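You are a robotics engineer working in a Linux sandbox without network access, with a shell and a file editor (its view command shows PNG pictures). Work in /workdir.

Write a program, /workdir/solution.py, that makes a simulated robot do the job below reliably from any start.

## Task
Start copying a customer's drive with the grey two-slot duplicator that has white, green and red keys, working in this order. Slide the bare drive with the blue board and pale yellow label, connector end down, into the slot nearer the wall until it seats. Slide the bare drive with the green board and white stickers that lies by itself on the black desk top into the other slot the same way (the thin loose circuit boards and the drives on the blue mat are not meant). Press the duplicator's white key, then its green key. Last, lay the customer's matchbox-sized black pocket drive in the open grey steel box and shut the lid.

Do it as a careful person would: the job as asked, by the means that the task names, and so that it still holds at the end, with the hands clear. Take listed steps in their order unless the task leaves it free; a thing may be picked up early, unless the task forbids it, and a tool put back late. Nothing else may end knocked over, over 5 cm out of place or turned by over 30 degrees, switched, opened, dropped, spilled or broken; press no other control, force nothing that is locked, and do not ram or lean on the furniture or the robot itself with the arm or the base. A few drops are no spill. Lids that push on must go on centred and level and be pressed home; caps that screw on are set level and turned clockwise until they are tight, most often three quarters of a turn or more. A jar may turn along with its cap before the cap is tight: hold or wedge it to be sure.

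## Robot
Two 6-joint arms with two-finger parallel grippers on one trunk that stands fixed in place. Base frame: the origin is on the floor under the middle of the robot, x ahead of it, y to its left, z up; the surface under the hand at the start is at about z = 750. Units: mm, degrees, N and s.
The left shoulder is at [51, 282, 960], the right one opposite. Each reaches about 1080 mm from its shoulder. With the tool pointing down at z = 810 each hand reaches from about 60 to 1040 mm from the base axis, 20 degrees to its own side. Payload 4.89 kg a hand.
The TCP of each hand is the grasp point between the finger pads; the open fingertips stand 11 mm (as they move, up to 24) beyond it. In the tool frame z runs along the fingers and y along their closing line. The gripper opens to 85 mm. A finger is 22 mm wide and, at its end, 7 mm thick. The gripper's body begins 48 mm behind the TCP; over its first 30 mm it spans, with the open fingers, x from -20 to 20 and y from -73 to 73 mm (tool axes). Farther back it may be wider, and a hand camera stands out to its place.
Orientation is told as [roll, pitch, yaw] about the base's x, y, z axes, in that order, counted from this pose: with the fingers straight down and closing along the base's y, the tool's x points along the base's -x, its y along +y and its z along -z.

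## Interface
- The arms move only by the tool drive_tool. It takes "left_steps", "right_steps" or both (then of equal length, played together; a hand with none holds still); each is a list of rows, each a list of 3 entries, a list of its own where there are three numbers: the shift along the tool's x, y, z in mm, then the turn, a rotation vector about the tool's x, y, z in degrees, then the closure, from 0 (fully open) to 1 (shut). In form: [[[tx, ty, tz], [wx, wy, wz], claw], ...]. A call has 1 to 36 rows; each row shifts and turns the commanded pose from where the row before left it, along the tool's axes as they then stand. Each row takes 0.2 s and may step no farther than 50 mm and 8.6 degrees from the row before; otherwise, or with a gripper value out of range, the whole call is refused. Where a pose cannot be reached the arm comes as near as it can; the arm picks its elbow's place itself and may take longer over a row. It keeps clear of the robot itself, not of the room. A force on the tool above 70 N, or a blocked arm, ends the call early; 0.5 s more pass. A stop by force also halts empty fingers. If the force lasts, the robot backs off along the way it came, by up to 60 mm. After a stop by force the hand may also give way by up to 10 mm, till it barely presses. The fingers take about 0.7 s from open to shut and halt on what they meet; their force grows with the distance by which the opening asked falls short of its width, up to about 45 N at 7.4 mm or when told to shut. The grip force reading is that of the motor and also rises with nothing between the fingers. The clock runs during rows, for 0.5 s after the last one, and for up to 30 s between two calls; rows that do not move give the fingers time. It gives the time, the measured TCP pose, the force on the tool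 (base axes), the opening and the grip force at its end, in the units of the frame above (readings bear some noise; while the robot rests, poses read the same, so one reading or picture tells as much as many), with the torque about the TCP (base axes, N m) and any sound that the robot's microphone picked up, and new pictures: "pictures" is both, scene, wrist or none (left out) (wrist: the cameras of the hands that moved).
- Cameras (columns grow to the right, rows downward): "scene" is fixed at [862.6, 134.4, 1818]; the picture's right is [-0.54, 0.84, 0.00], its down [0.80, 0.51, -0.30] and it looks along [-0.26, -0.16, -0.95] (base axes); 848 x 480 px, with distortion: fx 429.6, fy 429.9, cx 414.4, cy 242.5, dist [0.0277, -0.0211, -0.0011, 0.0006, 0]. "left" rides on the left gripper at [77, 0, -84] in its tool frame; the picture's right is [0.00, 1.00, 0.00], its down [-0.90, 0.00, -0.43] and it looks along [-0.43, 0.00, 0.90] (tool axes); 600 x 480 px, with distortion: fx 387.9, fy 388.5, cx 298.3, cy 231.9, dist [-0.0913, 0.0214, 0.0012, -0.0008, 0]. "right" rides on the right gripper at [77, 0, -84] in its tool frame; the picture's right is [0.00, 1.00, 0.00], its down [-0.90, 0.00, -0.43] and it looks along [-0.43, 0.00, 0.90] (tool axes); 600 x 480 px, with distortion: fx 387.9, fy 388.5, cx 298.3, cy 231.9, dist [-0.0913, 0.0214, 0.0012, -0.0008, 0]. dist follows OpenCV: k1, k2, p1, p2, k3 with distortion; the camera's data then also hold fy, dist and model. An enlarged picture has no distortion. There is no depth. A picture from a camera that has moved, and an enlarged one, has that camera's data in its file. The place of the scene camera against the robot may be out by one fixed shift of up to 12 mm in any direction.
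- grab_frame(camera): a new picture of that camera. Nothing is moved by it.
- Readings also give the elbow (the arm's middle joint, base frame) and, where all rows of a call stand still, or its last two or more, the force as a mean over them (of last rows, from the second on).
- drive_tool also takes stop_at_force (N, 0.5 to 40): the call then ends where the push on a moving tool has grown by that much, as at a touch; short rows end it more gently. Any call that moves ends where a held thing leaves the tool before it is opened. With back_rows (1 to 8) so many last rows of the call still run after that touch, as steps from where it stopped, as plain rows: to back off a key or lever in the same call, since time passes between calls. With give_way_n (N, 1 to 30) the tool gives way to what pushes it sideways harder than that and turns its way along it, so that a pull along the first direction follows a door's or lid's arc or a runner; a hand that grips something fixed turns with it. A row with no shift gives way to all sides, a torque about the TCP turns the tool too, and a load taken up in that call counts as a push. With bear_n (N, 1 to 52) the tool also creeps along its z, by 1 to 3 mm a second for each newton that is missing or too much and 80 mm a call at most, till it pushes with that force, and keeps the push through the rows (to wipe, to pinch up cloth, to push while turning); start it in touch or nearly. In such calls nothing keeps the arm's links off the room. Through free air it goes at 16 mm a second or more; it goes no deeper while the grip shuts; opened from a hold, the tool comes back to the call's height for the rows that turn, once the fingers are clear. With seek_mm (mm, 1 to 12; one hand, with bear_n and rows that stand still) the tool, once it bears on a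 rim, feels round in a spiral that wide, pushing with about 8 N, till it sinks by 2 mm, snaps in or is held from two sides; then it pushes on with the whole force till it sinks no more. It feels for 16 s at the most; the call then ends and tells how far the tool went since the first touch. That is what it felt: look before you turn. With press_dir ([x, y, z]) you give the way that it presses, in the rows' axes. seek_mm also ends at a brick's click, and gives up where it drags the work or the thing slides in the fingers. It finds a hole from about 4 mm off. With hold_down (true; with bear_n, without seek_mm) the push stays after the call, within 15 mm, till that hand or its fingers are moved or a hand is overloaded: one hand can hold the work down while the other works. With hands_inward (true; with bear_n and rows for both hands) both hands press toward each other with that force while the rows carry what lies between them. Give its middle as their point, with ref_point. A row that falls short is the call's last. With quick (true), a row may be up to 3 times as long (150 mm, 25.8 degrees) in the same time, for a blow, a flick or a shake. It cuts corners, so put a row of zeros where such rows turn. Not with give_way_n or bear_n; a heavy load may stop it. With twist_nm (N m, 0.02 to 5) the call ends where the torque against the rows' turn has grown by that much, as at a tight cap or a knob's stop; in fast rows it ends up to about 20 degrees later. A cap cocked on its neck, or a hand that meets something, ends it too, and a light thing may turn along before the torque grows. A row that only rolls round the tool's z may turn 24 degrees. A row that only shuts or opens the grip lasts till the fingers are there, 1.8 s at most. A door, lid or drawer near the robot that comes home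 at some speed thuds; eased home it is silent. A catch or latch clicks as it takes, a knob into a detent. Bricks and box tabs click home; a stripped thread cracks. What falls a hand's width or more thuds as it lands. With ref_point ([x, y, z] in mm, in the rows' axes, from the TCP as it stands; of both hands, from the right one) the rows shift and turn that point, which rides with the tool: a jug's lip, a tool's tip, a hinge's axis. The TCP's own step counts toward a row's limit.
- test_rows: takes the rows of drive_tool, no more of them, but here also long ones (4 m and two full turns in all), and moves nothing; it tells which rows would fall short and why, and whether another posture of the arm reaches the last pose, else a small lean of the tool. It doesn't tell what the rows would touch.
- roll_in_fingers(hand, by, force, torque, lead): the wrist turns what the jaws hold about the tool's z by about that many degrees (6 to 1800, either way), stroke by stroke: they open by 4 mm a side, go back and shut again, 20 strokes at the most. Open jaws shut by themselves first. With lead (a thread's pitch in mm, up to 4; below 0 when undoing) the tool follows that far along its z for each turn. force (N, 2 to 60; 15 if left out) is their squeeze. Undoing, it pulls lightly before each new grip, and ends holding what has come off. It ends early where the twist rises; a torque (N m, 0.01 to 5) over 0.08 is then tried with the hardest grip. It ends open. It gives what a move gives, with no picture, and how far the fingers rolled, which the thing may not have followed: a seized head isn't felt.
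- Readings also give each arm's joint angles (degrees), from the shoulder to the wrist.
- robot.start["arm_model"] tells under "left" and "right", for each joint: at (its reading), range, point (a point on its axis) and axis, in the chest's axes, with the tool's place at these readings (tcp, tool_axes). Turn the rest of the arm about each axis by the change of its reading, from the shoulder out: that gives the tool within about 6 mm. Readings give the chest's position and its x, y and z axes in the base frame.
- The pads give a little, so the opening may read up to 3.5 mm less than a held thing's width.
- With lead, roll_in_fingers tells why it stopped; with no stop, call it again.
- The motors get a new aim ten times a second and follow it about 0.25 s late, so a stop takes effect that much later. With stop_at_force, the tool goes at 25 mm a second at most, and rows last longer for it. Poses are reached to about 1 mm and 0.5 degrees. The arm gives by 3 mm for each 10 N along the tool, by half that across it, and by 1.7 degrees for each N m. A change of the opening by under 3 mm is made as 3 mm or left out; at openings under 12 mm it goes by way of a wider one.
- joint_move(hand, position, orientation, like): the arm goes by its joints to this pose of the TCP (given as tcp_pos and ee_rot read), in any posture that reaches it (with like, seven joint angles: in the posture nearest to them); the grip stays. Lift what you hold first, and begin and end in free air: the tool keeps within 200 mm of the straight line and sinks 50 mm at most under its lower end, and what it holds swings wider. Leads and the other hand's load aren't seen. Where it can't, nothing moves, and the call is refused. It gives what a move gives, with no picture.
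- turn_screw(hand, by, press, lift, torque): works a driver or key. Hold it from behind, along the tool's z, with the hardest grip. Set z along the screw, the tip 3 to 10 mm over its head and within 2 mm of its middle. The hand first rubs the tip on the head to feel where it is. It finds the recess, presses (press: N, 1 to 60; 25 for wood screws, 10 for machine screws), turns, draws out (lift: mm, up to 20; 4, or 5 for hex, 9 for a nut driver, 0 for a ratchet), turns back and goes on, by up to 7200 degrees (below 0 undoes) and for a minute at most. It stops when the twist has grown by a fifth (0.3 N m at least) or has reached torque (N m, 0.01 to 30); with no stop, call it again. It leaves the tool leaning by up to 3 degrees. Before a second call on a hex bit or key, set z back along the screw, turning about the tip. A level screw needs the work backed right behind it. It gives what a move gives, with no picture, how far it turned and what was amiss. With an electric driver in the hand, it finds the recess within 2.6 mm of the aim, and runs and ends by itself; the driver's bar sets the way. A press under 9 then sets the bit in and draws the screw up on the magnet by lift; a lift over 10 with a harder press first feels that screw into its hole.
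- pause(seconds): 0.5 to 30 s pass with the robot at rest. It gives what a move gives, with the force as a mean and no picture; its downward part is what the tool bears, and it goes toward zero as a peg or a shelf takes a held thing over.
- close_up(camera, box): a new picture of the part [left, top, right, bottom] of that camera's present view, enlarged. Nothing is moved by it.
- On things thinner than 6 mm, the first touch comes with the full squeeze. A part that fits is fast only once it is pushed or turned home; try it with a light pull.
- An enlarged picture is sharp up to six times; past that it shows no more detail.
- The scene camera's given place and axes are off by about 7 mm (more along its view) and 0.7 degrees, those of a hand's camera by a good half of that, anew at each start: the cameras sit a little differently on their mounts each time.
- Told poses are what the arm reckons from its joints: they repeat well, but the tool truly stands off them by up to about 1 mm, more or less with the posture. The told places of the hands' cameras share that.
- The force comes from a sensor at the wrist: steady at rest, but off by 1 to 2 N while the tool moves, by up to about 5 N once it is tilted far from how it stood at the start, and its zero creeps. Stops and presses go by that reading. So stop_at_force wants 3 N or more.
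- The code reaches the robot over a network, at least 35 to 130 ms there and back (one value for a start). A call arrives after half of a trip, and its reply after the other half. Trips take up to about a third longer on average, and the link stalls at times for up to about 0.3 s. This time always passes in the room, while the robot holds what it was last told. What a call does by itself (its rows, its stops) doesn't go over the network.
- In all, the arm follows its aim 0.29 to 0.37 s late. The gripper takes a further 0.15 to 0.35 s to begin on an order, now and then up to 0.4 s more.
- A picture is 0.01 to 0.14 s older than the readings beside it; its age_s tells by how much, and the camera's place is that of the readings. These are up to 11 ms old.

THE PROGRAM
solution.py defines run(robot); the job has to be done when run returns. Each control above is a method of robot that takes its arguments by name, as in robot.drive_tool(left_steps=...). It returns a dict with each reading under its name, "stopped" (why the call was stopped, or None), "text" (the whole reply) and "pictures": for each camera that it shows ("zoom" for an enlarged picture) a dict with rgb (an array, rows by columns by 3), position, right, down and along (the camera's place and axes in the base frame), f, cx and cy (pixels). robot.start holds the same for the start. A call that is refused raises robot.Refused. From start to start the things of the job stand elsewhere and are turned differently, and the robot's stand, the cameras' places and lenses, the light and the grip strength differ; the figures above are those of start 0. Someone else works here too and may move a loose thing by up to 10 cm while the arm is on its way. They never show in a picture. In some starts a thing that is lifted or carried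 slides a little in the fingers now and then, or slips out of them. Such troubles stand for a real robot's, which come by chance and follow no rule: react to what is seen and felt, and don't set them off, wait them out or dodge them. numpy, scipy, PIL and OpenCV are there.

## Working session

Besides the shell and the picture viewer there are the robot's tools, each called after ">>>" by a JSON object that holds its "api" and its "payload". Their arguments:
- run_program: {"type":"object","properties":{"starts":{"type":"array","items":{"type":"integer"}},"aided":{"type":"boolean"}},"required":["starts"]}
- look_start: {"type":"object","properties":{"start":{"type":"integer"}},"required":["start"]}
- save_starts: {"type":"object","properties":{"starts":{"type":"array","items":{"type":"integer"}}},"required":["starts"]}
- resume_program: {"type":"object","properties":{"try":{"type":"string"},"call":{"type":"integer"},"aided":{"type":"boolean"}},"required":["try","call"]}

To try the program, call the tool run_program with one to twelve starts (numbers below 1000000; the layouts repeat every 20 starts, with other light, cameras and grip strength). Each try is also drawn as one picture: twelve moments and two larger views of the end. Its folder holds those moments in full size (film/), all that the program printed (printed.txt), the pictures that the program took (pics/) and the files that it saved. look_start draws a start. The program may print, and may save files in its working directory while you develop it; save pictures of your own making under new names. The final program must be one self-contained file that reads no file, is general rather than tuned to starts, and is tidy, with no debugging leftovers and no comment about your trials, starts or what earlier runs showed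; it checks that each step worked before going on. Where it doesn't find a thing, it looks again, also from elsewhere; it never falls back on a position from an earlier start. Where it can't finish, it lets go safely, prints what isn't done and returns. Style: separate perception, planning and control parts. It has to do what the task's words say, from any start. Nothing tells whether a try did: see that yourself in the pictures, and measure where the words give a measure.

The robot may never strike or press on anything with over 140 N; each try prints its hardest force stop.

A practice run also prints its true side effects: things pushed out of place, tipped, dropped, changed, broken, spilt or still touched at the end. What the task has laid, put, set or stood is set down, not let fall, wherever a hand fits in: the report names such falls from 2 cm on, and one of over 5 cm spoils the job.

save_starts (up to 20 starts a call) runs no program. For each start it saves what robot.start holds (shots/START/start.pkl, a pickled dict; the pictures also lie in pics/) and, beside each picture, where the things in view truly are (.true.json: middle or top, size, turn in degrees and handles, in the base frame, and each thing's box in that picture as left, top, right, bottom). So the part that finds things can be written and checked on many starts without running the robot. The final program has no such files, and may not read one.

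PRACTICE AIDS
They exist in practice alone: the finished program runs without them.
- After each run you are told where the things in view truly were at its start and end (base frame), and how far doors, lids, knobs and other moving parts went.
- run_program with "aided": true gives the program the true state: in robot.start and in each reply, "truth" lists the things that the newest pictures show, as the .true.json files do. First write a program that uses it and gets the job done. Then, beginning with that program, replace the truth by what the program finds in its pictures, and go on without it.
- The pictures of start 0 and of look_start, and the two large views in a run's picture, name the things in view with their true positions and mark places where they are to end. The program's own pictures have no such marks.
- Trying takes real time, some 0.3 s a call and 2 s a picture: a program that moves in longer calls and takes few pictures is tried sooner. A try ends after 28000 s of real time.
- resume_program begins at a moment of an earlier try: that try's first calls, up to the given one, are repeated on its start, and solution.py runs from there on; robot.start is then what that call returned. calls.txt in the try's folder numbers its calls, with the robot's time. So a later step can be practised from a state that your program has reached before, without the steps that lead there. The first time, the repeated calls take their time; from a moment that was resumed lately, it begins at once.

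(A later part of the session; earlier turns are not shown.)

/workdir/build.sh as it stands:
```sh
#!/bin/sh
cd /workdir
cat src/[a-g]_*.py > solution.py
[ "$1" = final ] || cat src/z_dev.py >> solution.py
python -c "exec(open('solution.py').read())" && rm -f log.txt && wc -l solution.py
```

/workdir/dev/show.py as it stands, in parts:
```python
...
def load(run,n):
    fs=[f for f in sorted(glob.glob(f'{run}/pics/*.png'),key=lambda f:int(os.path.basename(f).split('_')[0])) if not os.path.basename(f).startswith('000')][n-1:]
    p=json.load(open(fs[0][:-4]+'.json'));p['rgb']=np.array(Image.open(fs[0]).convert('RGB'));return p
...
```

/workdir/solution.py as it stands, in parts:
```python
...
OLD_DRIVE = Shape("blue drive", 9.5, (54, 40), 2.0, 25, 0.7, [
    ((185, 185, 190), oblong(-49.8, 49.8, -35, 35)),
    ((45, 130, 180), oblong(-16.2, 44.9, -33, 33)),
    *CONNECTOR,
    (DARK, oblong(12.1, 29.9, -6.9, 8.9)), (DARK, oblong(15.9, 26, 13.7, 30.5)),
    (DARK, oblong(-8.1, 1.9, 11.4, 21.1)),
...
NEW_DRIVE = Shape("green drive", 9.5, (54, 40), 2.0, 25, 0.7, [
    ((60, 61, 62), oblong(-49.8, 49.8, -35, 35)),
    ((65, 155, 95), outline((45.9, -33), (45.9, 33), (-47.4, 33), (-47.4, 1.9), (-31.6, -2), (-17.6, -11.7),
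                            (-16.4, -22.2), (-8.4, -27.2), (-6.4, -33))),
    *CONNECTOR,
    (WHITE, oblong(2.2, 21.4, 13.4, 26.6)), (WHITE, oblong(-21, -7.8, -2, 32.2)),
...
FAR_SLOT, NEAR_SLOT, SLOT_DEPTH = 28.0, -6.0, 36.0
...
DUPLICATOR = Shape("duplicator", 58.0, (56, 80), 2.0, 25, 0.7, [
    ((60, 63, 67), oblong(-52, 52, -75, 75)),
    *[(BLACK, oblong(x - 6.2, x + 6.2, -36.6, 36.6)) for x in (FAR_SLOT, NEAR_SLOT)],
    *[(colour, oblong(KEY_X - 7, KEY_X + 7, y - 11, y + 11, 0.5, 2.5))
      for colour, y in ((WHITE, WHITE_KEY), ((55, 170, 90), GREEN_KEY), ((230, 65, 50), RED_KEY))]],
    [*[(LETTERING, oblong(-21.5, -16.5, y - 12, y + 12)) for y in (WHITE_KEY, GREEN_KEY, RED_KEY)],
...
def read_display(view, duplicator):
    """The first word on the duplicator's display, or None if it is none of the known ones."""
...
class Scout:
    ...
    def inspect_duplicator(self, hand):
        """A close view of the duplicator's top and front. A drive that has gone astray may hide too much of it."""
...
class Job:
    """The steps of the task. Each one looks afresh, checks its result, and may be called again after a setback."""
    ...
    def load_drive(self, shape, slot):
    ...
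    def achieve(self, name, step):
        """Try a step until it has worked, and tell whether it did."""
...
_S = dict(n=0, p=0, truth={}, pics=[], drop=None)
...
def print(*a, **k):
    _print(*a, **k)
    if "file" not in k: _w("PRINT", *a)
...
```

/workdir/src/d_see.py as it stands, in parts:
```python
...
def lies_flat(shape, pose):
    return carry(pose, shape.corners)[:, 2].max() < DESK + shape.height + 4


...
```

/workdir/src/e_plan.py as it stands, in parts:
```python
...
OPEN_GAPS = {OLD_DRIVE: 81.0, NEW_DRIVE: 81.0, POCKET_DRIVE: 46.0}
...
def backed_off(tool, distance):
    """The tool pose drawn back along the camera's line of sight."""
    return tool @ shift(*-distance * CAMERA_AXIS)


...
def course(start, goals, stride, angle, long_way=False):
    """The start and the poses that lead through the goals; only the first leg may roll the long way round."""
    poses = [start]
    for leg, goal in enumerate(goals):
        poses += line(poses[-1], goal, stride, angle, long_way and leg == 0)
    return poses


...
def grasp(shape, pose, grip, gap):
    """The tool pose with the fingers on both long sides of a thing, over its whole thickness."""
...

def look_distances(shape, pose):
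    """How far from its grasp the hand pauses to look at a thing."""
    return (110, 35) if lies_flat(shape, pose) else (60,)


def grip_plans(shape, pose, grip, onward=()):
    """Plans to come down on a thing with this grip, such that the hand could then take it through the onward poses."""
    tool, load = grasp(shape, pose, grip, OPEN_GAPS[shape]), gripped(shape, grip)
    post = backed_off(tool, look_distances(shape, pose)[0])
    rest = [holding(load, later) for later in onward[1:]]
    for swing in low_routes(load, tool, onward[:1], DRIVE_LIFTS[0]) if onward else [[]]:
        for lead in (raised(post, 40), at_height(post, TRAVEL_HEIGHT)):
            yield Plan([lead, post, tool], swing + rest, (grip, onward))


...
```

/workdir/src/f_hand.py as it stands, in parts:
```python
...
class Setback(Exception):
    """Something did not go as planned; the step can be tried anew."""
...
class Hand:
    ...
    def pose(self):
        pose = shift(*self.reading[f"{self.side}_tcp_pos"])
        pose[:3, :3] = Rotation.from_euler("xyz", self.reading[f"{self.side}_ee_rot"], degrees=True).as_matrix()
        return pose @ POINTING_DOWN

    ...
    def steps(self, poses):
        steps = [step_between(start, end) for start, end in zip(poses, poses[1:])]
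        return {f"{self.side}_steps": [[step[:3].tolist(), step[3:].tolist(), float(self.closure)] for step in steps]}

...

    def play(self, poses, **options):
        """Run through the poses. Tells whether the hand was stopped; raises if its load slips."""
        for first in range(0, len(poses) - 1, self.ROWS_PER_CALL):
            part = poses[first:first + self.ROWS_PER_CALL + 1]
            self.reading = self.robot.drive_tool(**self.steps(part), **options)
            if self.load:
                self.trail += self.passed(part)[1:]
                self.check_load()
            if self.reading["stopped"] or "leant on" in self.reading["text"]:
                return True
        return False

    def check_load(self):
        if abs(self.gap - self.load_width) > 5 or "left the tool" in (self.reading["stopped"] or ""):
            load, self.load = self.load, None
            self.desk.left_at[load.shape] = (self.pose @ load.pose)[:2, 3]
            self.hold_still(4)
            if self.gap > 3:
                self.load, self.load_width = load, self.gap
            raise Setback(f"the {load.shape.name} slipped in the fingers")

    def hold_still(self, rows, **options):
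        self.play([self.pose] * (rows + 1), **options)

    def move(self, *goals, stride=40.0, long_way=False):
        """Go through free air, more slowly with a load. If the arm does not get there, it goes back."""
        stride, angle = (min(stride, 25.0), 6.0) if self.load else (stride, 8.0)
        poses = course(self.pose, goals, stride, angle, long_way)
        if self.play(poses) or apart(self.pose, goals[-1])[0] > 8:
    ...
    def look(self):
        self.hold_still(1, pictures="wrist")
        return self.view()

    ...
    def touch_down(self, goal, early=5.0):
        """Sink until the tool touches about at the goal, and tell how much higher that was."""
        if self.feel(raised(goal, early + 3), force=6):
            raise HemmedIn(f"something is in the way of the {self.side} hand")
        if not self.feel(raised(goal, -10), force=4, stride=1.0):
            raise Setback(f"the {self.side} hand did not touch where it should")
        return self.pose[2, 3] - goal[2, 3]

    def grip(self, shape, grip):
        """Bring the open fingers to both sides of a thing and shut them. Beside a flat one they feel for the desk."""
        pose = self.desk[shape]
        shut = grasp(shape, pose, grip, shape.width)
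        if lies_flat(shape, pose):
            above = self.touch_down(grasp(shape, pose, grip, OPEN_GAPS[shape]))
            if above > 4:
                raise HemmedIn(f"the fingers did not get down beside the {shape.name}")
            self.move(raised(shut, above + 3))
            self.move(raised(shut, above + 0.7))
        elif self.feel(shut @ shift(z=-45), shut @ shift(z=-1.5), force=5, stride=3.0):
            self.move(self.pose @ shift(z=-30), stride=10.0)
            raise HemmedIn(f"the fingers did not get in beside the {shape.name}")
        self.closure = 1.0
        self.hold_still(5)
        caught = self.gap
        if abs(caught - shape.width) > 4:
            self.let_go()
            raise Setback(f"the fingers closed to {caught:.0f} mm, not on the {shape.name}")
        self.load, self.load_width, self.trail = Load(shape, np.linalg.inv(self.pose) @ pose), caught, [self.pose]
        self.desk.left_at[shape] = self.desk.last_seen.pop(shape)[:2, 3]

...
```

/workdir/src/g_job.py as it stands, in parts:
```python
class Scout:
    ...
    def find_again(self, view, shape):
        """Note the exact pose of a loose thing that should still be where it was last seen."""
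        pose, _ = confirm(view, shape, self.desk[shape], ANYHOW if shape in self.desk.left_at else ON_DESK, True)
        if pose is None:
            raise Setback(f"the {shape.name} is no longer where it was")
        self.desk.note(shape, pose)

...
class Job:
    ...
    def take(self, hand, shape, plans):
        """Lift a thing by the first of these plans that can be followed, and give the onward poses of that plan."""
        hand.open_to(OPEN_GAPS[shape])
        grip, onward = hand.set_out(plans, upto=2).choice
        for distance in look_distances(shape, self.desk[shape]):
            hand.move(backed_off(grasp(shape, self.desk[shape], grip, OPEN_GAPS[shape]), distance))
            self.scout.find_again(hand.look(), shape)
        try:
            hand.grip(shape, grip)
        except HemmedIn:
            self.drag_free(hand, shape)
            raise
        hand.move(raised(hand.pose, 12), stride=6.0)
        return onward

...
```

>>> {"api": "run_program", "payload": {"starts": [121,110], "aided": true}}

```text
start 121: the program ran to its end; ended at 414 s after 259 calls; force stops 0; side effects: none; picture: runs/025_start121/film.png
truly, at the start (base frame, mm): old customer drive middle [850.0, 50.0, 755.0], turned 90.0 degrees; duplicator's source bay top [1048.0, 50.0, 772.0], turned -90.0 degrees; new blank drive middle [690.0, 90.0, 755.0], turned 90.0 degrees; duplicator's target bay top [1014.0, 50.0, 772.0], turned -90.0 degrees; duplicator power key middle [985.0, 94.0, 809.0], slid to -0.0 (shut 0.0, open 2.0); duplicator clone key middle [985.0, 50.0, 809.0], slid to -0.0 (shut 0.0, open 2.0); small pocket drive middle [854.0, -140.0, 755.0], turned -90.0 degrees; steel drive box top [386.0, -103.0, 753.0], turned -50.0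 degrees; steel box lid middle [453.0, -45.0, 854.0], turned to 110.0 degrees (shut 0.0, open 110.0); box lock screw middle [466.0, -40.0, 898.0], turned to -0.0 degrees (shut 0.0, open 90.0); marker pen middle [525.0, 90.0, 759.0], turned -84.0 degrees; black adapter plug middle [545.0, 244.0, 754.0], turned -160.0 degrees; black rubber bumper middle [620.0, 180.0, 753.0], turned -60.0 degrees; black rubber bumper middle [632.0, 158.0, 753.0], turned 10.0 degrees; free grey cable end middle [677.0, 245.0, 753.0], turned 172.0 degrees; second grey cable end middle [712.0, 245.0, 753.0], turned -170.0 degrees
truly, at the end (base frame, mm): old customer drive middle [1050.0, 50.0, 822.0], turned -90.0 degrees; duplicator's source bay top [1048.0, 50.0, 772.0], turned -90.0 degrees; new blank drive middle [1014.0, 50.0, 822.0], turned -90.0 degrees; duplicator's target bay top [1014.0, 50.0, 772.0], turned -90.0 degrees; duplicator power key middle [985.0, 94.0, 809.0], slid to -0.0 (shut 0.0, open 2.0); duplicator clone key middle [985.0, 50.0, 809.0], slid to -0.0 (shut 0.0, open 2.0); steel drive box top [386.0, -102.0, 753.0], turned -50.0 degrees; steel box lid middle [378.0, -109.0, 786.0], turned to -0.0 degrees (shut 0.0, open 110.0); kitchen scale tare button middle [533.0, -399.0, 769.0], slid to -0.0 (shut 0.0, open 2.0); mouse main button middle [624.0, 446.0, 787.0], slid to -0.0 (shut 0.0, open 1.0); mouse menu button middle [625.0, 422.0, 787.0], slid to -0.0 (shut 0.0, open 1.0); keyboard right arrow key middle [564.0, 528.0, 771.0], slid to -0.0 (shut 0.0, open 3.0); black wireless mouse middle [599.0, 432.0, 772.0], turned -86.0 degrees; keyboard down arrow key middle [564.0, 547.0, 771.0], slid to -0.0 (shut 0.0, open 3.0); keyboard page down key middle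 [583.0, 528.0, 772.0], slid to -0.0 (shut 0.0, open 3.0); keyboard up arrow key middle [583.0, 547.0, 772.0], slid to -0.0 (shut 0.0, open 3.0)
truly, parts that move: duplicator power key slides from 0 (shut) to 2 (open) mm: -0 at the start, -0 to 1.6 on the way, -0 at the end; duplicator clone key slides from 0 (shut) to 2 (open) mm: -0 at the start, -0 to 1.6 on the way, -0 at the end; steel box lid turns from 0 (shut) to 110 (open) degrees: 110 at the start, -0 to 110 on the way, -0 at the end; box lock screw turns from 0 (shut) to 90 (open) degrees: -0 at the start, -0 to -0 on the way, 0 at the end; kitchen scale tare button slides from 0 (shut) to 2 (open) mm: -0 at the start, -0 to -0 on the way, -0 at the end; mouse main button slides from 0 (shut) to 1 (open) mm: -0 at the start, -0 to -0 on the way, -0 at the end; mouse menu button slides from 0 (shut) to 1 (open) mm: -0 at the start, -0 to -0 on the way, -0 at the end; keyboard right arrow key slides from 0 (shut) to 3 (open) mm: -0 at the start, -0 to -0 on the way, -0 at the end
Setback while trying to seat the green drive in the near slot: the green drive is no longer where it was
All steps are done.

start 110: the program ran to its end; ended at 505 s after 299 calls; force stops 0; side effects: none; picture: runs/025_start110/film.png
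truly, at the start (base frame, mm): old customer drive middle [850.0, 100.0, 755.0], turned 90.0 degrees; duplicator's source bay top [1048.0, 100.0, 772.0], turned -90.0 degrees; new blank drive middle [690.0, 140.0, 755.0], turned 90.0 degrees; duplicator's target bay top [1014.0, 100.0, 772.0], turned -90.0 degrees; duplicator power key middle [985.0, 144.0, 809.0], slid to -0.0 (shut 0.0, open 2.0); duplicator clone key middle [985.0, 100.0, 809.0], slid to -0.0 (shut 0.0, open 2.0); small pocket drive middle [854.0, -90.0, 755.0], turned -90.0 degrees; steel drive box top [379.0, -79.0, 753.0], turned -129.0 degrees; steel box lid middle [448.0, -135.0, 854.0], turned to 110.0 degrees (shut 0.0, open 110.0); kitchen scale middle [625.0, -305.0, 759.0], turned -97.0 degrees; kitchen scale tare button middle [533.0, -349.0, 769.0], slid to -0.0 (shut 0.0, open 2.0); black adapter plug middle [545.0, 294.0, 754.0], turned -160.0 degrees; white screw pot middle [750.0, -185.0, 770.0], turned -90.0 degrees; rubber stamp middle [810.0, -365.0, 788.0], turned -85.0 degrees; marker pen middle [525.0, 140.0, 759.0], turned -84.0 degrees; black rubber bumper middle [620.0, 230.0, 753.0], turned -60.0 degrees
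truly, at the end (base frame, mm): old customer drive middle [1049.0, 100.0, 822.0], turned -90.0 degrees; duplicator's source bay top [1048.0, 100.0, 772.0], turned -90.0 degrees; new blank drive middle [1013.0, 99.0, 822.0], turned -90.0 degrees; duplicator's target bay top [1014.0, 100.0, 772.0], turned -90.0 degrees; duplicator power key middle [985.0, 144.0, 809.0], slid to -0.0 (shut 0.0, open 2.0); duplicator clone key middle [985.0, 100.0, 809.0], slid to -0.0 (shut 0.0, open 2.0); steel drive box top [379.0, -80.0, 753.0], turned -129.0 degrees; steel box lid middle [371.0, -73.0, 786.0], turned to -0.0 degrees (shut 0.0, open 110.0); kitchen scale tare button middle [533.0, -349.0, 769.0], slid to -0.0 (shut 0.0, open 2.0); mouse menu button middle [625.0, 472.0, 787.0], slid to -0.0 (shut 0.0, open 1.0); mouse main button middle [624.0, 496.0, 787.0], slid to -0.0 (shut 0.0, open 1.0); black wireless mouse middle [599.0, 482.0, 772.0], turned -86.0 degrees; black adapter plug middle [545.0, 294.0, 754.0], turned -160.0 degrees; keyboard right arrow key middle [564.0, 578.0, 771.0], slid to -0.0 (shut 0.0, open 3.0); keyboard page down key middle [583.0, 578.0, 772.0], slid to -0.0 (shut 0.0, open 3.0); keyboard down arrow key middle [564.0, 597.0, 771.0], slid to -0.0 (shut 0.0, open 3.0)
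truly, parts that move: duplicator power key slides from 0 (shut) to 2 (open) mm: -0 at the start, -0 to 1.6 on the way, -0 at the end; duplicator clone key slides from 0 (shut) to 2 (open) mm: -0 at the start, -0 to 1.7 on the way, -0 at the end; steel box lid turns from 0 (shut) to 110 (open) degrees: 110 at the start, -0 to 110 on the way, -0 at the end; kitchen scale tare button slides from 0 (shut) to 2 (open) mm: -0 at the start, -0 to -0 on the way, -0 at the end; mouse menu button slides from 0 (shut) to 1 (open) mm: -0 at the start, -0 to -0 on the way, -0 at the end; mouse main button slides from 0 (shut) to 1 (open) mm: -0 at the start, -0 to -0 on the way, -0 at the end; mouse wheel turns from 0 (shut) to 360 (open) degrees: 0 at the start, 0 to 0 on the way, 0 at the end; keyboard right arrow key slides from 0 (shut) to 3 (open) mm: -0 at the start, -0 to -0 on the way, -0 at the end
Setback while trying to seat the green drive in the near slot: the left arm did not get through
Setback while trying to seat the green drive in the near slot: the left arm did not get through
All steps are done.
```

```bash
cd /workdir; grep -n -B14 -A12 "PRINT Setback" runs/025_start110/log.txt | cut -c1-230 | head -80
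```

```text
70-#87 test row 8, 9, 10, 11, 12, 13, 14, 15, 16 (row 8: joint 6 at its end (1 is at the shoul
71-#88 test row 4, 5, 6, 7, 8 (row 4: joint 6 at its end (1 is at the shoulder); short by 7.0 
72-#89 test row 8, 9, 10, 11, 12, 13, 14, 15, 16 (row 8: joint 6 at its end (1 is at the shoul
73-#90 test row 4, 5, 6, 7, 8, 9, 10, 11, 12, 13 (row 4: joint 6 at its end (1 is at the shoul
74-#92 t178 l move<set_out<take n24 [663.3 140.1 874.9] [  0.1  35.1 179.8] F [0.6 0.6 2.1] gap 83.2 j6 -166.4 
75-#93 t179 l move<take<fetch_drive n1 [662.3 140.1 875.6] [  0.1  35.1 179.8] F [0.7 0.6 2.2] gap 83.2 j6 -166.3 
76-    p21 green drive OK like 0.90 sup 0.88 shown 1.00 err [ 0.2  0.2 -0.6  0.   0.  -0. ]
77-#95 t181 l move<take<fetch_drive n2 [674.9 140.2 800.9] [  -0.5   34.9 -180. ] F [0.8 0.6 2. ] gap 83.2 j6 -166.2 
78-    p22 green drive OK like 0.84 sup 0.92 shown 1.00 err [ 0.1 -0.  -0.3  0.  -0.  -0. ]
79-     green drive Grip(tilt=35, roll=180, from_back=False)
80-#97 t184 l feel<touch_down<grip n6 [681.1 140.3 774.5] [   0.1   35.1 -179.7] F [0.4 0.7 2. ] gap 83.2 j6 -166.3 
81-#98 t187 l feel<touch_down<grip n18 [681.4 140.3 765.6] [ -0.1  34.7 179.8] F [1.2 0.4 1.3] gap 84.4 j6 -166.8 STOP in row 13 (left hand): the force on the tool changed
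82-#99 t188 l move<grip<_grip n1 [681.1 140.3 766.7] [  0.   34.8 179.8] F [0.5 0.6 2. ] gap 81.6 j6 -166.8 STOP in row 1 (left hand): the held thing left the tool; 
83-#100 t189 l move<grip<_grip n1 [681.3 140.3 766.4] [  0.   34.9 179.8] F [1.2 0.5 4.3] gap 81.6 j6 -166.8 
84:PRINT Setback while trying to seat the green drive in the near slot: the left arm did not get through
85-#102 t191 l move<set_out<rise n6 [682.4 140.4 999.1] [  0.   34.8 179.8] F [0.4 0.3 1.3] gap 81.6 j6 -166.8 
86-#103 test row 1, 2, 3, 4 (row 1: joint 6 at its end (1 is at the shoulder); short by 73.0 mm
87-#105 t197 l move<set_out<inspect_duplicator n26 [936.6  99.7 905.2] [  0.1 -28.1   0. ] F [0.6 0.1 2.2] gap 81.6 j6 12.0 
88-    p23 duplicator OK like 0.83 sup 0.75 shown 0.79 err [ 0.7  0.   0.2  0.1 -0.  -0. ]
89-#108 t199 l move<set_out<rise n3 [936.7 100.  999.8] [  0.2 -28.    0. ] F [1.1 0.6 1.8] gap 81.6 j6 11.9 
90-#110 t202 l move<set_out<survey n9 [ 608.1  140.  1001. ] [-0.3 -0.1  0. ] F [0.5 0.  0.9] gap 81.6 j6 14.4 
91-    p24 green drive OK like 0.95 sup 0.70 shown 1.00 err [-0.1 -0.2  0.8 -0.  -0.  -0. ]
92-#112 t206 l open_to<take<fetch_drive n3 [ 607.9  141.  1001.3] [-0.2  0.1  0. ] F [-0.1 -0.4  1. ] gap 81.6 j6 14.3 
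93-#113 t208 l open_to<take<rearrange n3 [ 607.9  141.1 1001.3] [-0.2  0.1  0. ] F [-0.1 -0.4  1. ] gap 81.6 j6 14.3 
94-#115 t210 l move<set_out<take n5 [642.9 139.7 861.8] [0.1 0.  0. ] F [ 0.4 -0.6  0.6] gap 81.6 j6 13.8 
95-#116 t210 l move<take<rearrange n1 [642.9 139.7 862. ] [ 0.1 -0.1  0. ] F [ 0.4 -0.2  0.7] gap 81.6 j6 13.8 
96-    p25 green drive OK like 0.94 sup 0.68 shown 1.00 err [ 0.2  0.1  0.5  0.  -0.  -0.1]
97-#118 t213 l move<take<rearrange n2 [674.8 140.  794.7] [0.1 0.  0. ] F [ 0.2 -0.6  0.8] gap 81.6 j6 13.1 
98-    p26 green drive OK like 0.89 sup 0.75 shown 1.00 err [ 0.3 -0.2  0.4  0.  -0.1 -0.1]
99-     green drive Grip(tilt=0, roll=0, from_back=False)
100-#120 t216 l feel<touch_down<grip n6 [690.2 138.9 770.6] [-0.1  0.4 -0.5] F [-0.2 -0.2  0.9] gap 81.6 j6 12.3 
101-#121 t219 l feel<touch_down<grip n18 [690.4 139.9 764.5] [ 0.  -0.2 -0.1] F [-1.3  0.   7.6] gap 75.1 j6 12.7 STOP in row 12 (left hand): the force on the tool changed
102-#122 t220 l move<grip<_grip n1 [689.8 140.  768.5] [-0.2  0.4 -0.1] F [-0.2  0.1  0.4] gap 81.2 j6 12.6 STOP in row 1 (left hand): the held thing left the tool; 
103-#123 t221 l move<grip<_grip n2 [689.6 140.  764.7] [ 0.  -0.1 -0.1] F [-0.1 -0.3  0.6] gap 81.2 j6 12.7 
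104:PRINT Setback while trying to seat the green drive in the near slot: the left arm did not get through
105-#125 t223 l move<set_out<rise n6 [689.7 139.6 999.3] [ 0.  -0.1 -0.1] F [ 0.4 -0.3  0. ] gap 81.2 j6 12.7 
106-#127 t226 l move<set_out<inspect_duplicator n10 [936.9 100.4 907. ] [  0.  -28.2   0. ] F [0.7 0.2 1.2] gap 81.2 j6 11.9 
107-    p27 duplicator OK like 0.84 sup 0.73 shown 0.78 err [ 0.6 -0.   0.2  0.1  0.   0. ]
108-#130 t228 l move<set_out<rise n3 [936.7 100.4 999.5] [  0.  -28.1   0. ] F [0.8 0.4 1.2] gap 81.2 j6 11.9 
109-#132 t231 l move<set_out<survey n9 [ 607.9  140.3 1000.3] [-0.1 -0.3  0. ] F [ 0.2 -0.2  0.4] gap 81.2 j6 14.4 
110-    p28 green drive OK like 0.95 sup 0.70 shown 1.00 err [-0.3  0.   1.2 -0.  -0.  -0. ]
111-#134 t235 l open_to<take<fetch_drive n3 [ 608.   140.2 1000.4] [ 0.  -0.1  0. ] F [0.  0.  0.6] gap 81.2 j6 14.5 
112-#135 t237 l open_to<take<rearrange n3 [ 608.   140.2 1000.4] [ 0.  -0.1  0. ] F [0.  0.1 0.6] gap 81.2 j6 14.5 
113-#136 test row 3, 4, 5, 6, 7, 8, 9, 10, 11, 12, 13 (row 3: joint 6 at its end (1 is at the sh
114-#138 t243 l move<set_out<take n24 [737.4 139.4 861.3] [  0.    0.1 180. ] F [ 0.  -0.1  0.4] gap 81.2 j6 -168.0 
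115-#139 t244 l move<take<rearrange n1 [736.8 140.5 862.5] [   0.     0.2 -180. ] F [ 0.2 -0.4  0.2] gap 81.2 j6 -168.1 
116-    p29 green drive OK like 0.93 sup 0.81 shown 1.00 err [-0.3  0.  -0.1  0.  -0.  -0. ]
```

```bash
cd /workdir; python - <<'EOF'
p='/workdir/src/f_hand.py';s=open(p).read()
a=s.index('    def play(');b=s.index('    def hold_still')
s=s[:a]+'''    def play(self, poses, **options):
        """Run through the poses. Tells whether the hand met something; raises if its load slips."""
        while len(poses) > 1:
            part = poses[:self.ROWS_PER_CALL + 1]
            self.reading = self.robot.drive_tool(**self.steps(part), **options)
            stop, passed = self.reading["stopped"] or "", self.passed(part)
            if self.load:
                self.trail += passed[1:]
                if "left the tool" in stop or abs(self.gap - self.load_width) > 5:
                    self.note_slip()
            if "left the tool" in stop:  # Empty fingers that spring back from the desk feel like that too.
                poses = course(self.pose, poses[min(len(passed), len(poses) - 1):], 45.0, 8.2)
            elif stop or "leant on" in self.reading["text"]:
                return True
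            else:
                poses = poses[self.ROWS_PER_CALL:]
        return False

    def note_slip(self):
        """Note where the load was lost, or else that the fingers have caught it in some other way."""
        load, self.load = self.load, None
        self.desk.left_at[load.shape] = (self.pose @ load.pose)[:2, 3]
        self.hold_still(4)
        if self.gap > 3:
            self.load, self.load_width = load, self.gap
        raise Setback(f"the {load.shape.name} slipped in the fingers")

'''+s[b:]
open(p,'w').write(s)
p='/workdir/src/e_plan.py';s=open(p).read()
a=s.index('def look_distances');b=s.index('def grip_plans')
s=s[:a]+s[b:]
s=s.replace("post = backed_off(tool, look_distances(shape, pose)[0])","post = backed_off(tool, 110 if lies_flat(shape, pose) else 60)")
open(p,'w').write(s)
p='/workdir/src/g_job.py';s=open(p).read()
s=s.replace('''        for distance in look_distances(shape, self.desk[shape]):
            hand.move(backed_off(grasp(shape, self.desk[shape], grip, OPEN_GAPS[shape]), distance))
''','''        self.scout.find_again(hand.look(), shape)
        if lies_flat(shape, self.desk[shape]):
            hand.move(backed_off(grasp(shape, self.desk[shape], grip, OPEN_GAPS[shape]), 35))
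''')
open(p,'w').write(s)
EOF
./build.sh; sed -n '116,330p' runs/025_start110/log.txt | grep -v "test row" | cut -c1-200 | sed -n '1,60p;118,200p'
```

```text
1658 solution.py
    p29 green drive OK like 0.93 sup 0.81 shown 1.00 err [-0.3  0.  -0.1  0.  -0.  -0. ]
#141 t246 l move<take<rearrange n2 [704.2 139.1 794. ] [   0.    0. -180.] F [ 0.  -0.2  1. ] gap 81.2 j6 -167.4 
    p30 green drive OK like 0.84 sup 0.82 shown 1.00 err [-0.4 -0.1 -0.2  0.  -0.1 -0.1]
     green drive Grip(tilt=0, roll=180, from_back=False)
#143 t249 l feel<touch_down<grip n6 [690.1 139.9 770.9] [   0.    0. -180.] F [ 0.4 -0.2  0.7] gap 81.2 j6 -167.2 
#144 t252 l feel<touch_down<grip n19 [690.1 140.6 762.5] [  0.    0.  179.5] F [ 0.  -0.7  1.4] gap 81.2 j6 -167.8 STOP in row 12 (left hand): the force on the tool changed
#145 t253 l move<grip<_grip n1 [689.2 140.2 768.8] [   0.    0. -180.] F [ 0.  -0.6  0.4] gap 81.2 j6 -167.2 
#146 t254 l move<grip<_grip n1 [690.4 139.5 768. ] [   0.    0. -180.] F [-0.1 -0.4  0.4] gap 81.2 j6 -167.2 
#147 t256 l grip<_grip<take n5 [690.4 139.5 768.1] [   0.    0. -180.] F [-0.4 -0.4  2. ] gap 69.5 j6 -167.2 
#148 t257 l move<take<rearrange n2 [689.8 139.6 779.3] [   0.    0. -180.] F [-0.2 -0.3 -0.8] gap 69.5 j6 -167.2 
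#150 t261 l move<set_out<swing_drive n13 [856.4  99.  792.4] [   0.    0. -180.] F [-0.3 -0.1 -0.4] gap 69.5 j6 -167.0 
    p31 green drive OK like 0.74 sup 0.82 shown 0.88 mid [855.7  99.2 778.8] X [57.3 -0.2  0.5] Z [-0.5 -0.7 57.3] true ([856.0, 99.0, 779.0], 90.0, 0)
#152 t263 l feel<touch_down<set_down n2 [856.7 100.  783.7] [  0.8  -0.6 180. ] F [-0.2 -0.6 -0.7] gap 69.5 j6 -167.4 
#153 t267 l feel<touch_down<set_down n26 [857.   99.7 768.8] [   0.7   -0.5 -179.5] F [-0.6 -1.   1. ] gap 69.5 j6 -166.8 STOP in row 19 (left hand): the force on the tool changed
#154 t269 l open_to<let_go<set_down n3 [857.   99.8 768.8] [   0.7   -0.5 -179.5] F [-0.3 -0.5  0.5] gap 83.2 j6 -166.8 
#155 t271 l move<let_go<set_down n5 [857.   99.7 813.2] [   0.7   -0.5 -179.5] F [ 0.3 -0.9  0. ] gap 83.2 j6 -166.8 
#157 t273 l move<set_out<rise n5 [ 858.1   99.6 1001.3] [   0.7   -0.5 -179.5] F [-0.1 -0.1  1. ] gap 83.2 j6 -166.8 
#158 t274 l open_to<take<fetch_drive n3 [ 857.7   99.8 1000.9] [   0.6   -0.7 -179.5] F [ 0.2 -0.5  0.6] gap 83.2 j6 -166.8 
#160 t276 l move<set_out<take n7 [829.6  99.6 874.8] [   0.    35.  -179.9] F [0.7 1.1 2.5] gap 83.2 j6 -166.7 
#161 t277 l move<take<fetch_drive n1 [828.6  99.  874.8] [   0.    35.  -179.5] F [0.2 1.1 2. ] gap 83.2 j6 -166.2 
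    p32 green drive OK like 0.90 sup 0.85 shown 1.00 err [-0.2  0.1 -0.3  1.   0.6  0.4]
#163 t280 l move<take<fetch_drive n2 [842.2  99.9 802.2] [   0.    35.  -179.4] F [0.  0.4 2. ] gap 83.2 j6 -166.5 
    p33 green drive OK like 0.84 sup 0.91 shown 1.00 err [-0.3  0.  -0.3  0.4 -0.1  0.4]
     green drive Grip(tilt=35, roll=180, from_back=False)
#165 t283 l feel<touch_down<grip n6 [848.  100.3 774.9] [   0.    34.9 -179.9] F [0.2 0.3 1.6] gap 83.2 j6 -167.1 
#166 t286 l feel<touch_down<grip n19 [847.5  99.8 769. ] [   0.    35.2 -179.9] F [-0.3 -0.2  6.6] gap 72.4 j6 -167.1 STOP in row 13 (left hand): the force on the tool changed
#167 t287 l move<grip<_grip n1 [845.9 100.  771.8] [   0.    35.1 -179.4] F [0.3 0.7 1.5] gap 81.6 j6 -166.6 
#168 t288 l move<grip<_grip n1 [845.6 100.1 773.2] [   0.    35.1 -179.4] F [0.1 0.4 1. ] gap 81.6 j6 -166.6 
#169 t290 l grip<_grip<take n5 [845.4 100.  773.3] [   0.2   34.9 -179.4] F [0.7 0.4 1.5] gap 69.5 j6 -166.5 
#170 t291 l move<take<fetch_drive n2 [845.9  99.8 785.2] [   0.2   34.9 -179.3] F [0.6 0.2 0.2] gap 69.5 j6 -166.5 
#172 t299 l move<set_out<swing_drive n36 [842.8  99.9 828.6] [ 0.6  0.9 -5. ] F [ 0.1 -0.5 -0.4] gap 69.5 j6 8.3 
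#173 t300 l move<set_out<swing_drive n1 [841.6 100.1 828. ] [0.3 0.1 0.1] F [ 0.5 -0.5 -1.2] gap 69.5 j6 13.3 
    p34 green drive OK like 0.80 sup 0.92 shown 0.95 mid [843.5 100.6 807. ] X [-47.2   0.3 -32.5] Z [-32.5   0.   47.2] true ([843.0, 100.0, 807.0], -90.0, 35)
#175 t305 l move<fetch_drive<load_drive n15 [995.8  99.3 885.3] [ -0.5 -55.7   0.7] F [0.5 0.1 0.8] gap 69.5 j6 8.4 
    p35 green drive OK like 0.77 sup 0.91 shown 0.96 mid [1016.    99.4  875.6] X [  0.4  -0.  -57.3] Z [-57.3  -0.   -0.4] true ([1015.0, 99.0, 874.0], -90.0, 91)
    p35 duplicator OK like 0.73 sup 0.74 shown 0.73 err [ 0.5  0.1  0.9  0.1 -0.   0.1]
#177 t308 l move<enter_slot<load_drive n1 [994.7  99.7 876.1] [ -0.9 -55.1   1. ] F [0.6 0.7 0.6] gap 69.5 j6 8.6 
#178 t309 l move<enter_slot<load_drive n1 [994.9  99.4 872.6] [  0.2 -55.3   0.1] F [1.3 0.7 0.7] gap 69.5 j6 8.1 
#179 t312 l feel<enter_slot<load_drive n15 [994.1  99.7 857.7] [ -0.7 -55.4   1.1] F [2.4 0.9 1.3] gap 69.5 j6 8.7 
#180 t315 l feel<push_home<load_drive n10 [994.3  99.5 838.6] [ -0.8 -55.2   1.3] F [0.8 1.2 0.9] gap 69.5 j6 8.8 
#181 t319 l feel<push_home<load_drive n25 [994.   99.6 832.9] [ -0.5 -55.7   0.8] F [2.6 0.7 2.5] gap 69.5 j6 8.5 STOP in row 16 (left hand): the force on the tool changed
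#182 t321 l open_to<let_go<push_home n3 [993.9  99.4 832.6] [ -0.9 -55.2   1.6] F [1.6 0.8 2.2] gap 83.2 j6 9.1 
#183 t322 l move<let_go<push_home n5 [956.1  99.4 858. ] [ -0.9 -55.2   1.6] F [1.5 0.7 1.4] gap 83.2 j6 9.5 
#185 t324 l move<set_out<rise n2 [956.   99.4 906.7] [ -0.9 -55.1   1.6] F [1.2 0.4 1.3] gap 83.2 j6 9.5 
#187 t326 l move<set_out<inspect_duplicator n5 [936.6 100.9 907.6] [  0.  -28.    0.2] F [1.  0.2 1.4] gap 83.2 j6 12.0 
    p36 duplicator OK like 0.82 sup 0.67 shown 0.61 err [0.6 0.1 0.2 0.1 0.  0. ]
    p36 green drive OK like 0.85 sup 0.85 shown 0.54 mid [1013.3   99.8  822.5] X [ -3.4   0.2 -57.2] Z [-57.2   0.2   3.4] true ([1013.0, 99.0, 822.0], -90.0, 90)
#190 t328 l move<set_out<inspect_duplicator n2 [936.1  99.6 906.4] [ -0.1 -28.   -0.3] F [0.  0.6 1.1] gap 83.2 j6 11.6 
    p37 duplicator OK like 0.82 sup 0.64 shown 0.63 err [ 1.   0.1  0.1  0.  -0.  -0.1]
     read_display -> STANDBY
#192 t331 l open_to<press_key n3 [936.   99.5 906.4] [ -0.1 -28.   -0.3] F [0.2 0.7 1.1] gap 0.0 j6 11.6 
#193 t333 l move<press_key n3 [974.6 144.3 871. ] [  0.2 -48.1  -0.2] F [1.2 0.4 2.1] gap 0.0 j6 7.1 
    p38 duplicator OK like 0.71 sup 0.66 shown 0.52 err [-2.1 -0.5  2.1 -0.1  0.1 -0.1]
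#195 t335 l move<press_key n3 [971.8 143.7 843.3] [  0.2 -48.2  -0.2] F [0.8 0.5 1. ] gap 0.0 j6 7.2 
#196 t339 l feel<press_key n18 [971.7 144.  833.9] [ -0.2 -48.1   0.1] F [2.2 0.5 4.3] gap 0.0 j6 7.3 STOP in row 16 (left hand): the force on the tool changed heard: click
#197 t340 l move<press_key n3 [971.9 143.2 860.4] [ -0.2 -48.    0.1] F [0.8 0.6 1.1] gap 0.0 j6 7.4 
#199 t342 l move<set_out<rise n2 [971.8 143.2 907.2] [  0.2 -47.4  -0.1] F [1.2 0.2 1.4] gap 0.0 j6 7.3 
#201 t343 l move<set_out<inspect_duplicator n4 [933.7  99.6 909.1] [  0.  -28.4  -0.3] F [0.5 0.3 1.4] gap 0.0 j6 11.7 
    p39 duplicator OK like 0.82 sup 0.63 shown 0.64 err [0.5 0.  0.3 0.1 0.  0. ]
     read_display -> READY
    p54 steel box OK like 0.56 sup 0.91 shown 1.00 err [ 1.1 -0.7 -0.8 -0.1 -0.   0.3]
     lid_angle -> 109.5
     holds_pocket_drive -> True
#273 t456 r move<set_out<look_at_box n1 [ 432.8  -83.2 1035.6] [ 0.   0.  51.5] F [-0.5  0.4 -0.9] gap 43.6 j6 -24.9 
#276 t459 r move<set_out<look_at_box n1 [ 432.5  -82.1 1035.5] [ 0.  0. 51.] F [-0.7  0.3 -0.6] gap 43.6 j6 -24.3 
    p56 steel box OK like 0.57 sup 0.91 shown 1.00 err [ 1.2 -0.6 -0.9 -0.1 -0.1  0.2]
    p56 steel box OK like 0.46 sup 0.78 shown 0.96 err [   1.2   -0.6   -0.9   -0.    -0.  -179.8]
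    p56 steel box OK like 0.32 sup 0.47 shown 1.00 err [14.1 -0.6 -0.9 -0.   0.   0.1]
    p56 steel box OK like 0.33 sup 0.47 shown 0.99 err [  15.5   -0.6   -1.    -0.    -0.  -179.9]
    p56 steel box OK like 0.46 sup 0.78 shown 0.96 err [   1.2   -0.6   -0.9   -0.    -0.  -179.8]
    p56 steel box OK like 0.57 sup 0.91 shown 1.00 err [ 1.2 -0.6 -0.9 -0.1 -0.1  0.2]
     lid_angle -> 109.5
#278 t465 r open_to<shut_lid n3 [ 432.5  -82.2 1035.5] [ 0.  0. 51.] F [-0.6  0.1 -0.5] gap 35.6 j6 -24.3 
#279 test  row 12, 13, 14, 15, 16, 17, 18 (row 12: joint 6 at its end (1 is at the shoulder)
#280 test  row 4, 5, 6, 7, 8, 9, 10, 11, 12 (row 4: joint 6 at its end (1 is at the shoulder
#282 t467 r move<set_out<shut_lid n3 [ 468.7 -152.3  999.8] [10.1 -0.3 51.5] F [ 0.5  0.5 -0.3] gap 35.6 j6 -38.9 
#283 t468 r move<shut_lid n1 [ 473.  -155.7  967.5] [ 9.4  0.3 51.1] F [-0.3  0.5  0. ] gap 35.6 j6 -38.4 
     has_moved -> False
#285 t473 r feel<shut_lid n17 [ 468.8 -151.7  935.7] [ 9.8  0.1 51.1] F [ 0.   0.7 -0.2] gap 35.6 j6 -38.1 
#286 t481 r feel<shut_lid n36 [350.2 -57.1 901.2] [-28.4  -0.1  51.1] F [-0.3  0.5  0.6] gap 35.6 j6 -2.4 
#287 t486 r feel<shut_lid n20 [320.  -32.3 823.1] [-34.9  -0.2  51.3] F [-0.6  0.6  0.1] gap 35.6 j6 6.5 
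#288 t489 r move<shut_lid n12 [318.  -30.9 806.8] [-34.9  -0.2  51.3] F [-1.   0.5  0.1] gap 35.6 j6 6.9 
#289 t493 r move<shut_lid n16 [308.1 -23.4 806.2] [-35.3   0.   51.3] F [-0.1  0.3  0.3] gap 35.6 j6 8.9 
#290 t495 r move<shut_lid n6 [304.9 -18.9 856.5] [-35.1   0.3  50.8] F [-0.7  0.8  0. ] gap 35.6 j6 9.9 
#292 t497 r move<set_out<rise n4 [ 304.2  -19.3 1000. ] [-35.    0.2  50.9] F [-0.5  0.9  0.3] gap 35.6 j6 9.9 
#294 t499 r move<set_out<look_at_box n5 [ 432.8  -82.8 1035.9] [ 0.3  0.  51.2] F [-0.4  0.8 -0.5] gap 35.6 j6 -24.7 
    p58 shut box OK like 0.95 sup 0.99 shown 1.00 mid [374.3 -77.  783.5] X [ 44.6 -36.    0. ] Z [-0.  -0.  57.3] true None
    p58 shut box OK like 0.95 sup 0.99 shown 1.00 mid [374.3 -77.  783.5] X [ 44.6 -36.    0. ] Z [-0.  -0.  57.3] true None
#297 t502 l move<set_out<park n1 [ 419.9  420.8 1121. ] [ 0.1  0.2 -0.2] F [ 0.4 -0.3  0.8] gap 0.0 j6 -22.0 
#299 t505 r move<set_out<park n9 [ 419.7 -420.1 1119.2] [0.3 0.  0.1] F [ 0.   0.6 -0.2] gap 35.6 j6 -22.2 
PRINT All steps are done.
```

```bash
cd /workdir; python - <<'EOF'
p='/workdir/src/f_hand.py';s=open(p).read()
s=s.replace('''        """Sink until the tool touches about at the goal, and tell how much higher that was."""''','''        """Sink until the tool touches about at the goal."""''')
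s=s.replace('''        return self.pose[2, 3] - goal[2, 3]

''','''
''')
s=s.replace('''            above = self.touch_down(grasp(shape, pose, grip, OPEN_GAPS[shape]))
''','''            self.touch_down(grasp(shape, pose, grip, self.gap))
            above = self.pose[2, 3] - grasp(shape, pose, grip, self.gap)[2, 3]
''')
open(p,'w').write(s)
EOF
cat > dev/monkey.py <<'EOF'

def _run(robot):
    rnd = random.Random(str(robot.start["left_tcp_pos"]) + str(robot.start["pictures"]["scene"]["position"]))
    shape = rnd.choice([OLD_DRIVE, NEW_DRIVE])
    phase = rnd.choice(["fetch_drive"] * 4 + ["enter_slot"] * 2 + ["swing_drive"])
    _S["drop"] = (shape, phase, rnd.uniform(0.7 if phase == "swing_drive" else 0.2, 1.0), 1 if phase == "enter_slot" else 8)
    print("monkey", shape.name, phase, round(_S["drop"][2], 2))
    job = Job(robot)
    steps = [("look", job.prepare), ("blue", lambda: job.load_drive(OLD_DRIVE, FAR_SLOT)), ("green", lambda: job.load_drive(NEW_DRIVE, NEAR_SLOT))][:2 if shape is OLD_DRIVE else 3]
    job.ATTEMPTS = 5
    while steps and job.achieve(*steps[0]): steps.pop(0)
    print("left", [s[0] for s in steps], read_display(job.scout.inspect_duplicator(job.left), job.desk[DUPLICATOR]))
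EOF
./build.sh; cat dev/monkey.py >> solution.py
```

```text
1658 solution.py
```

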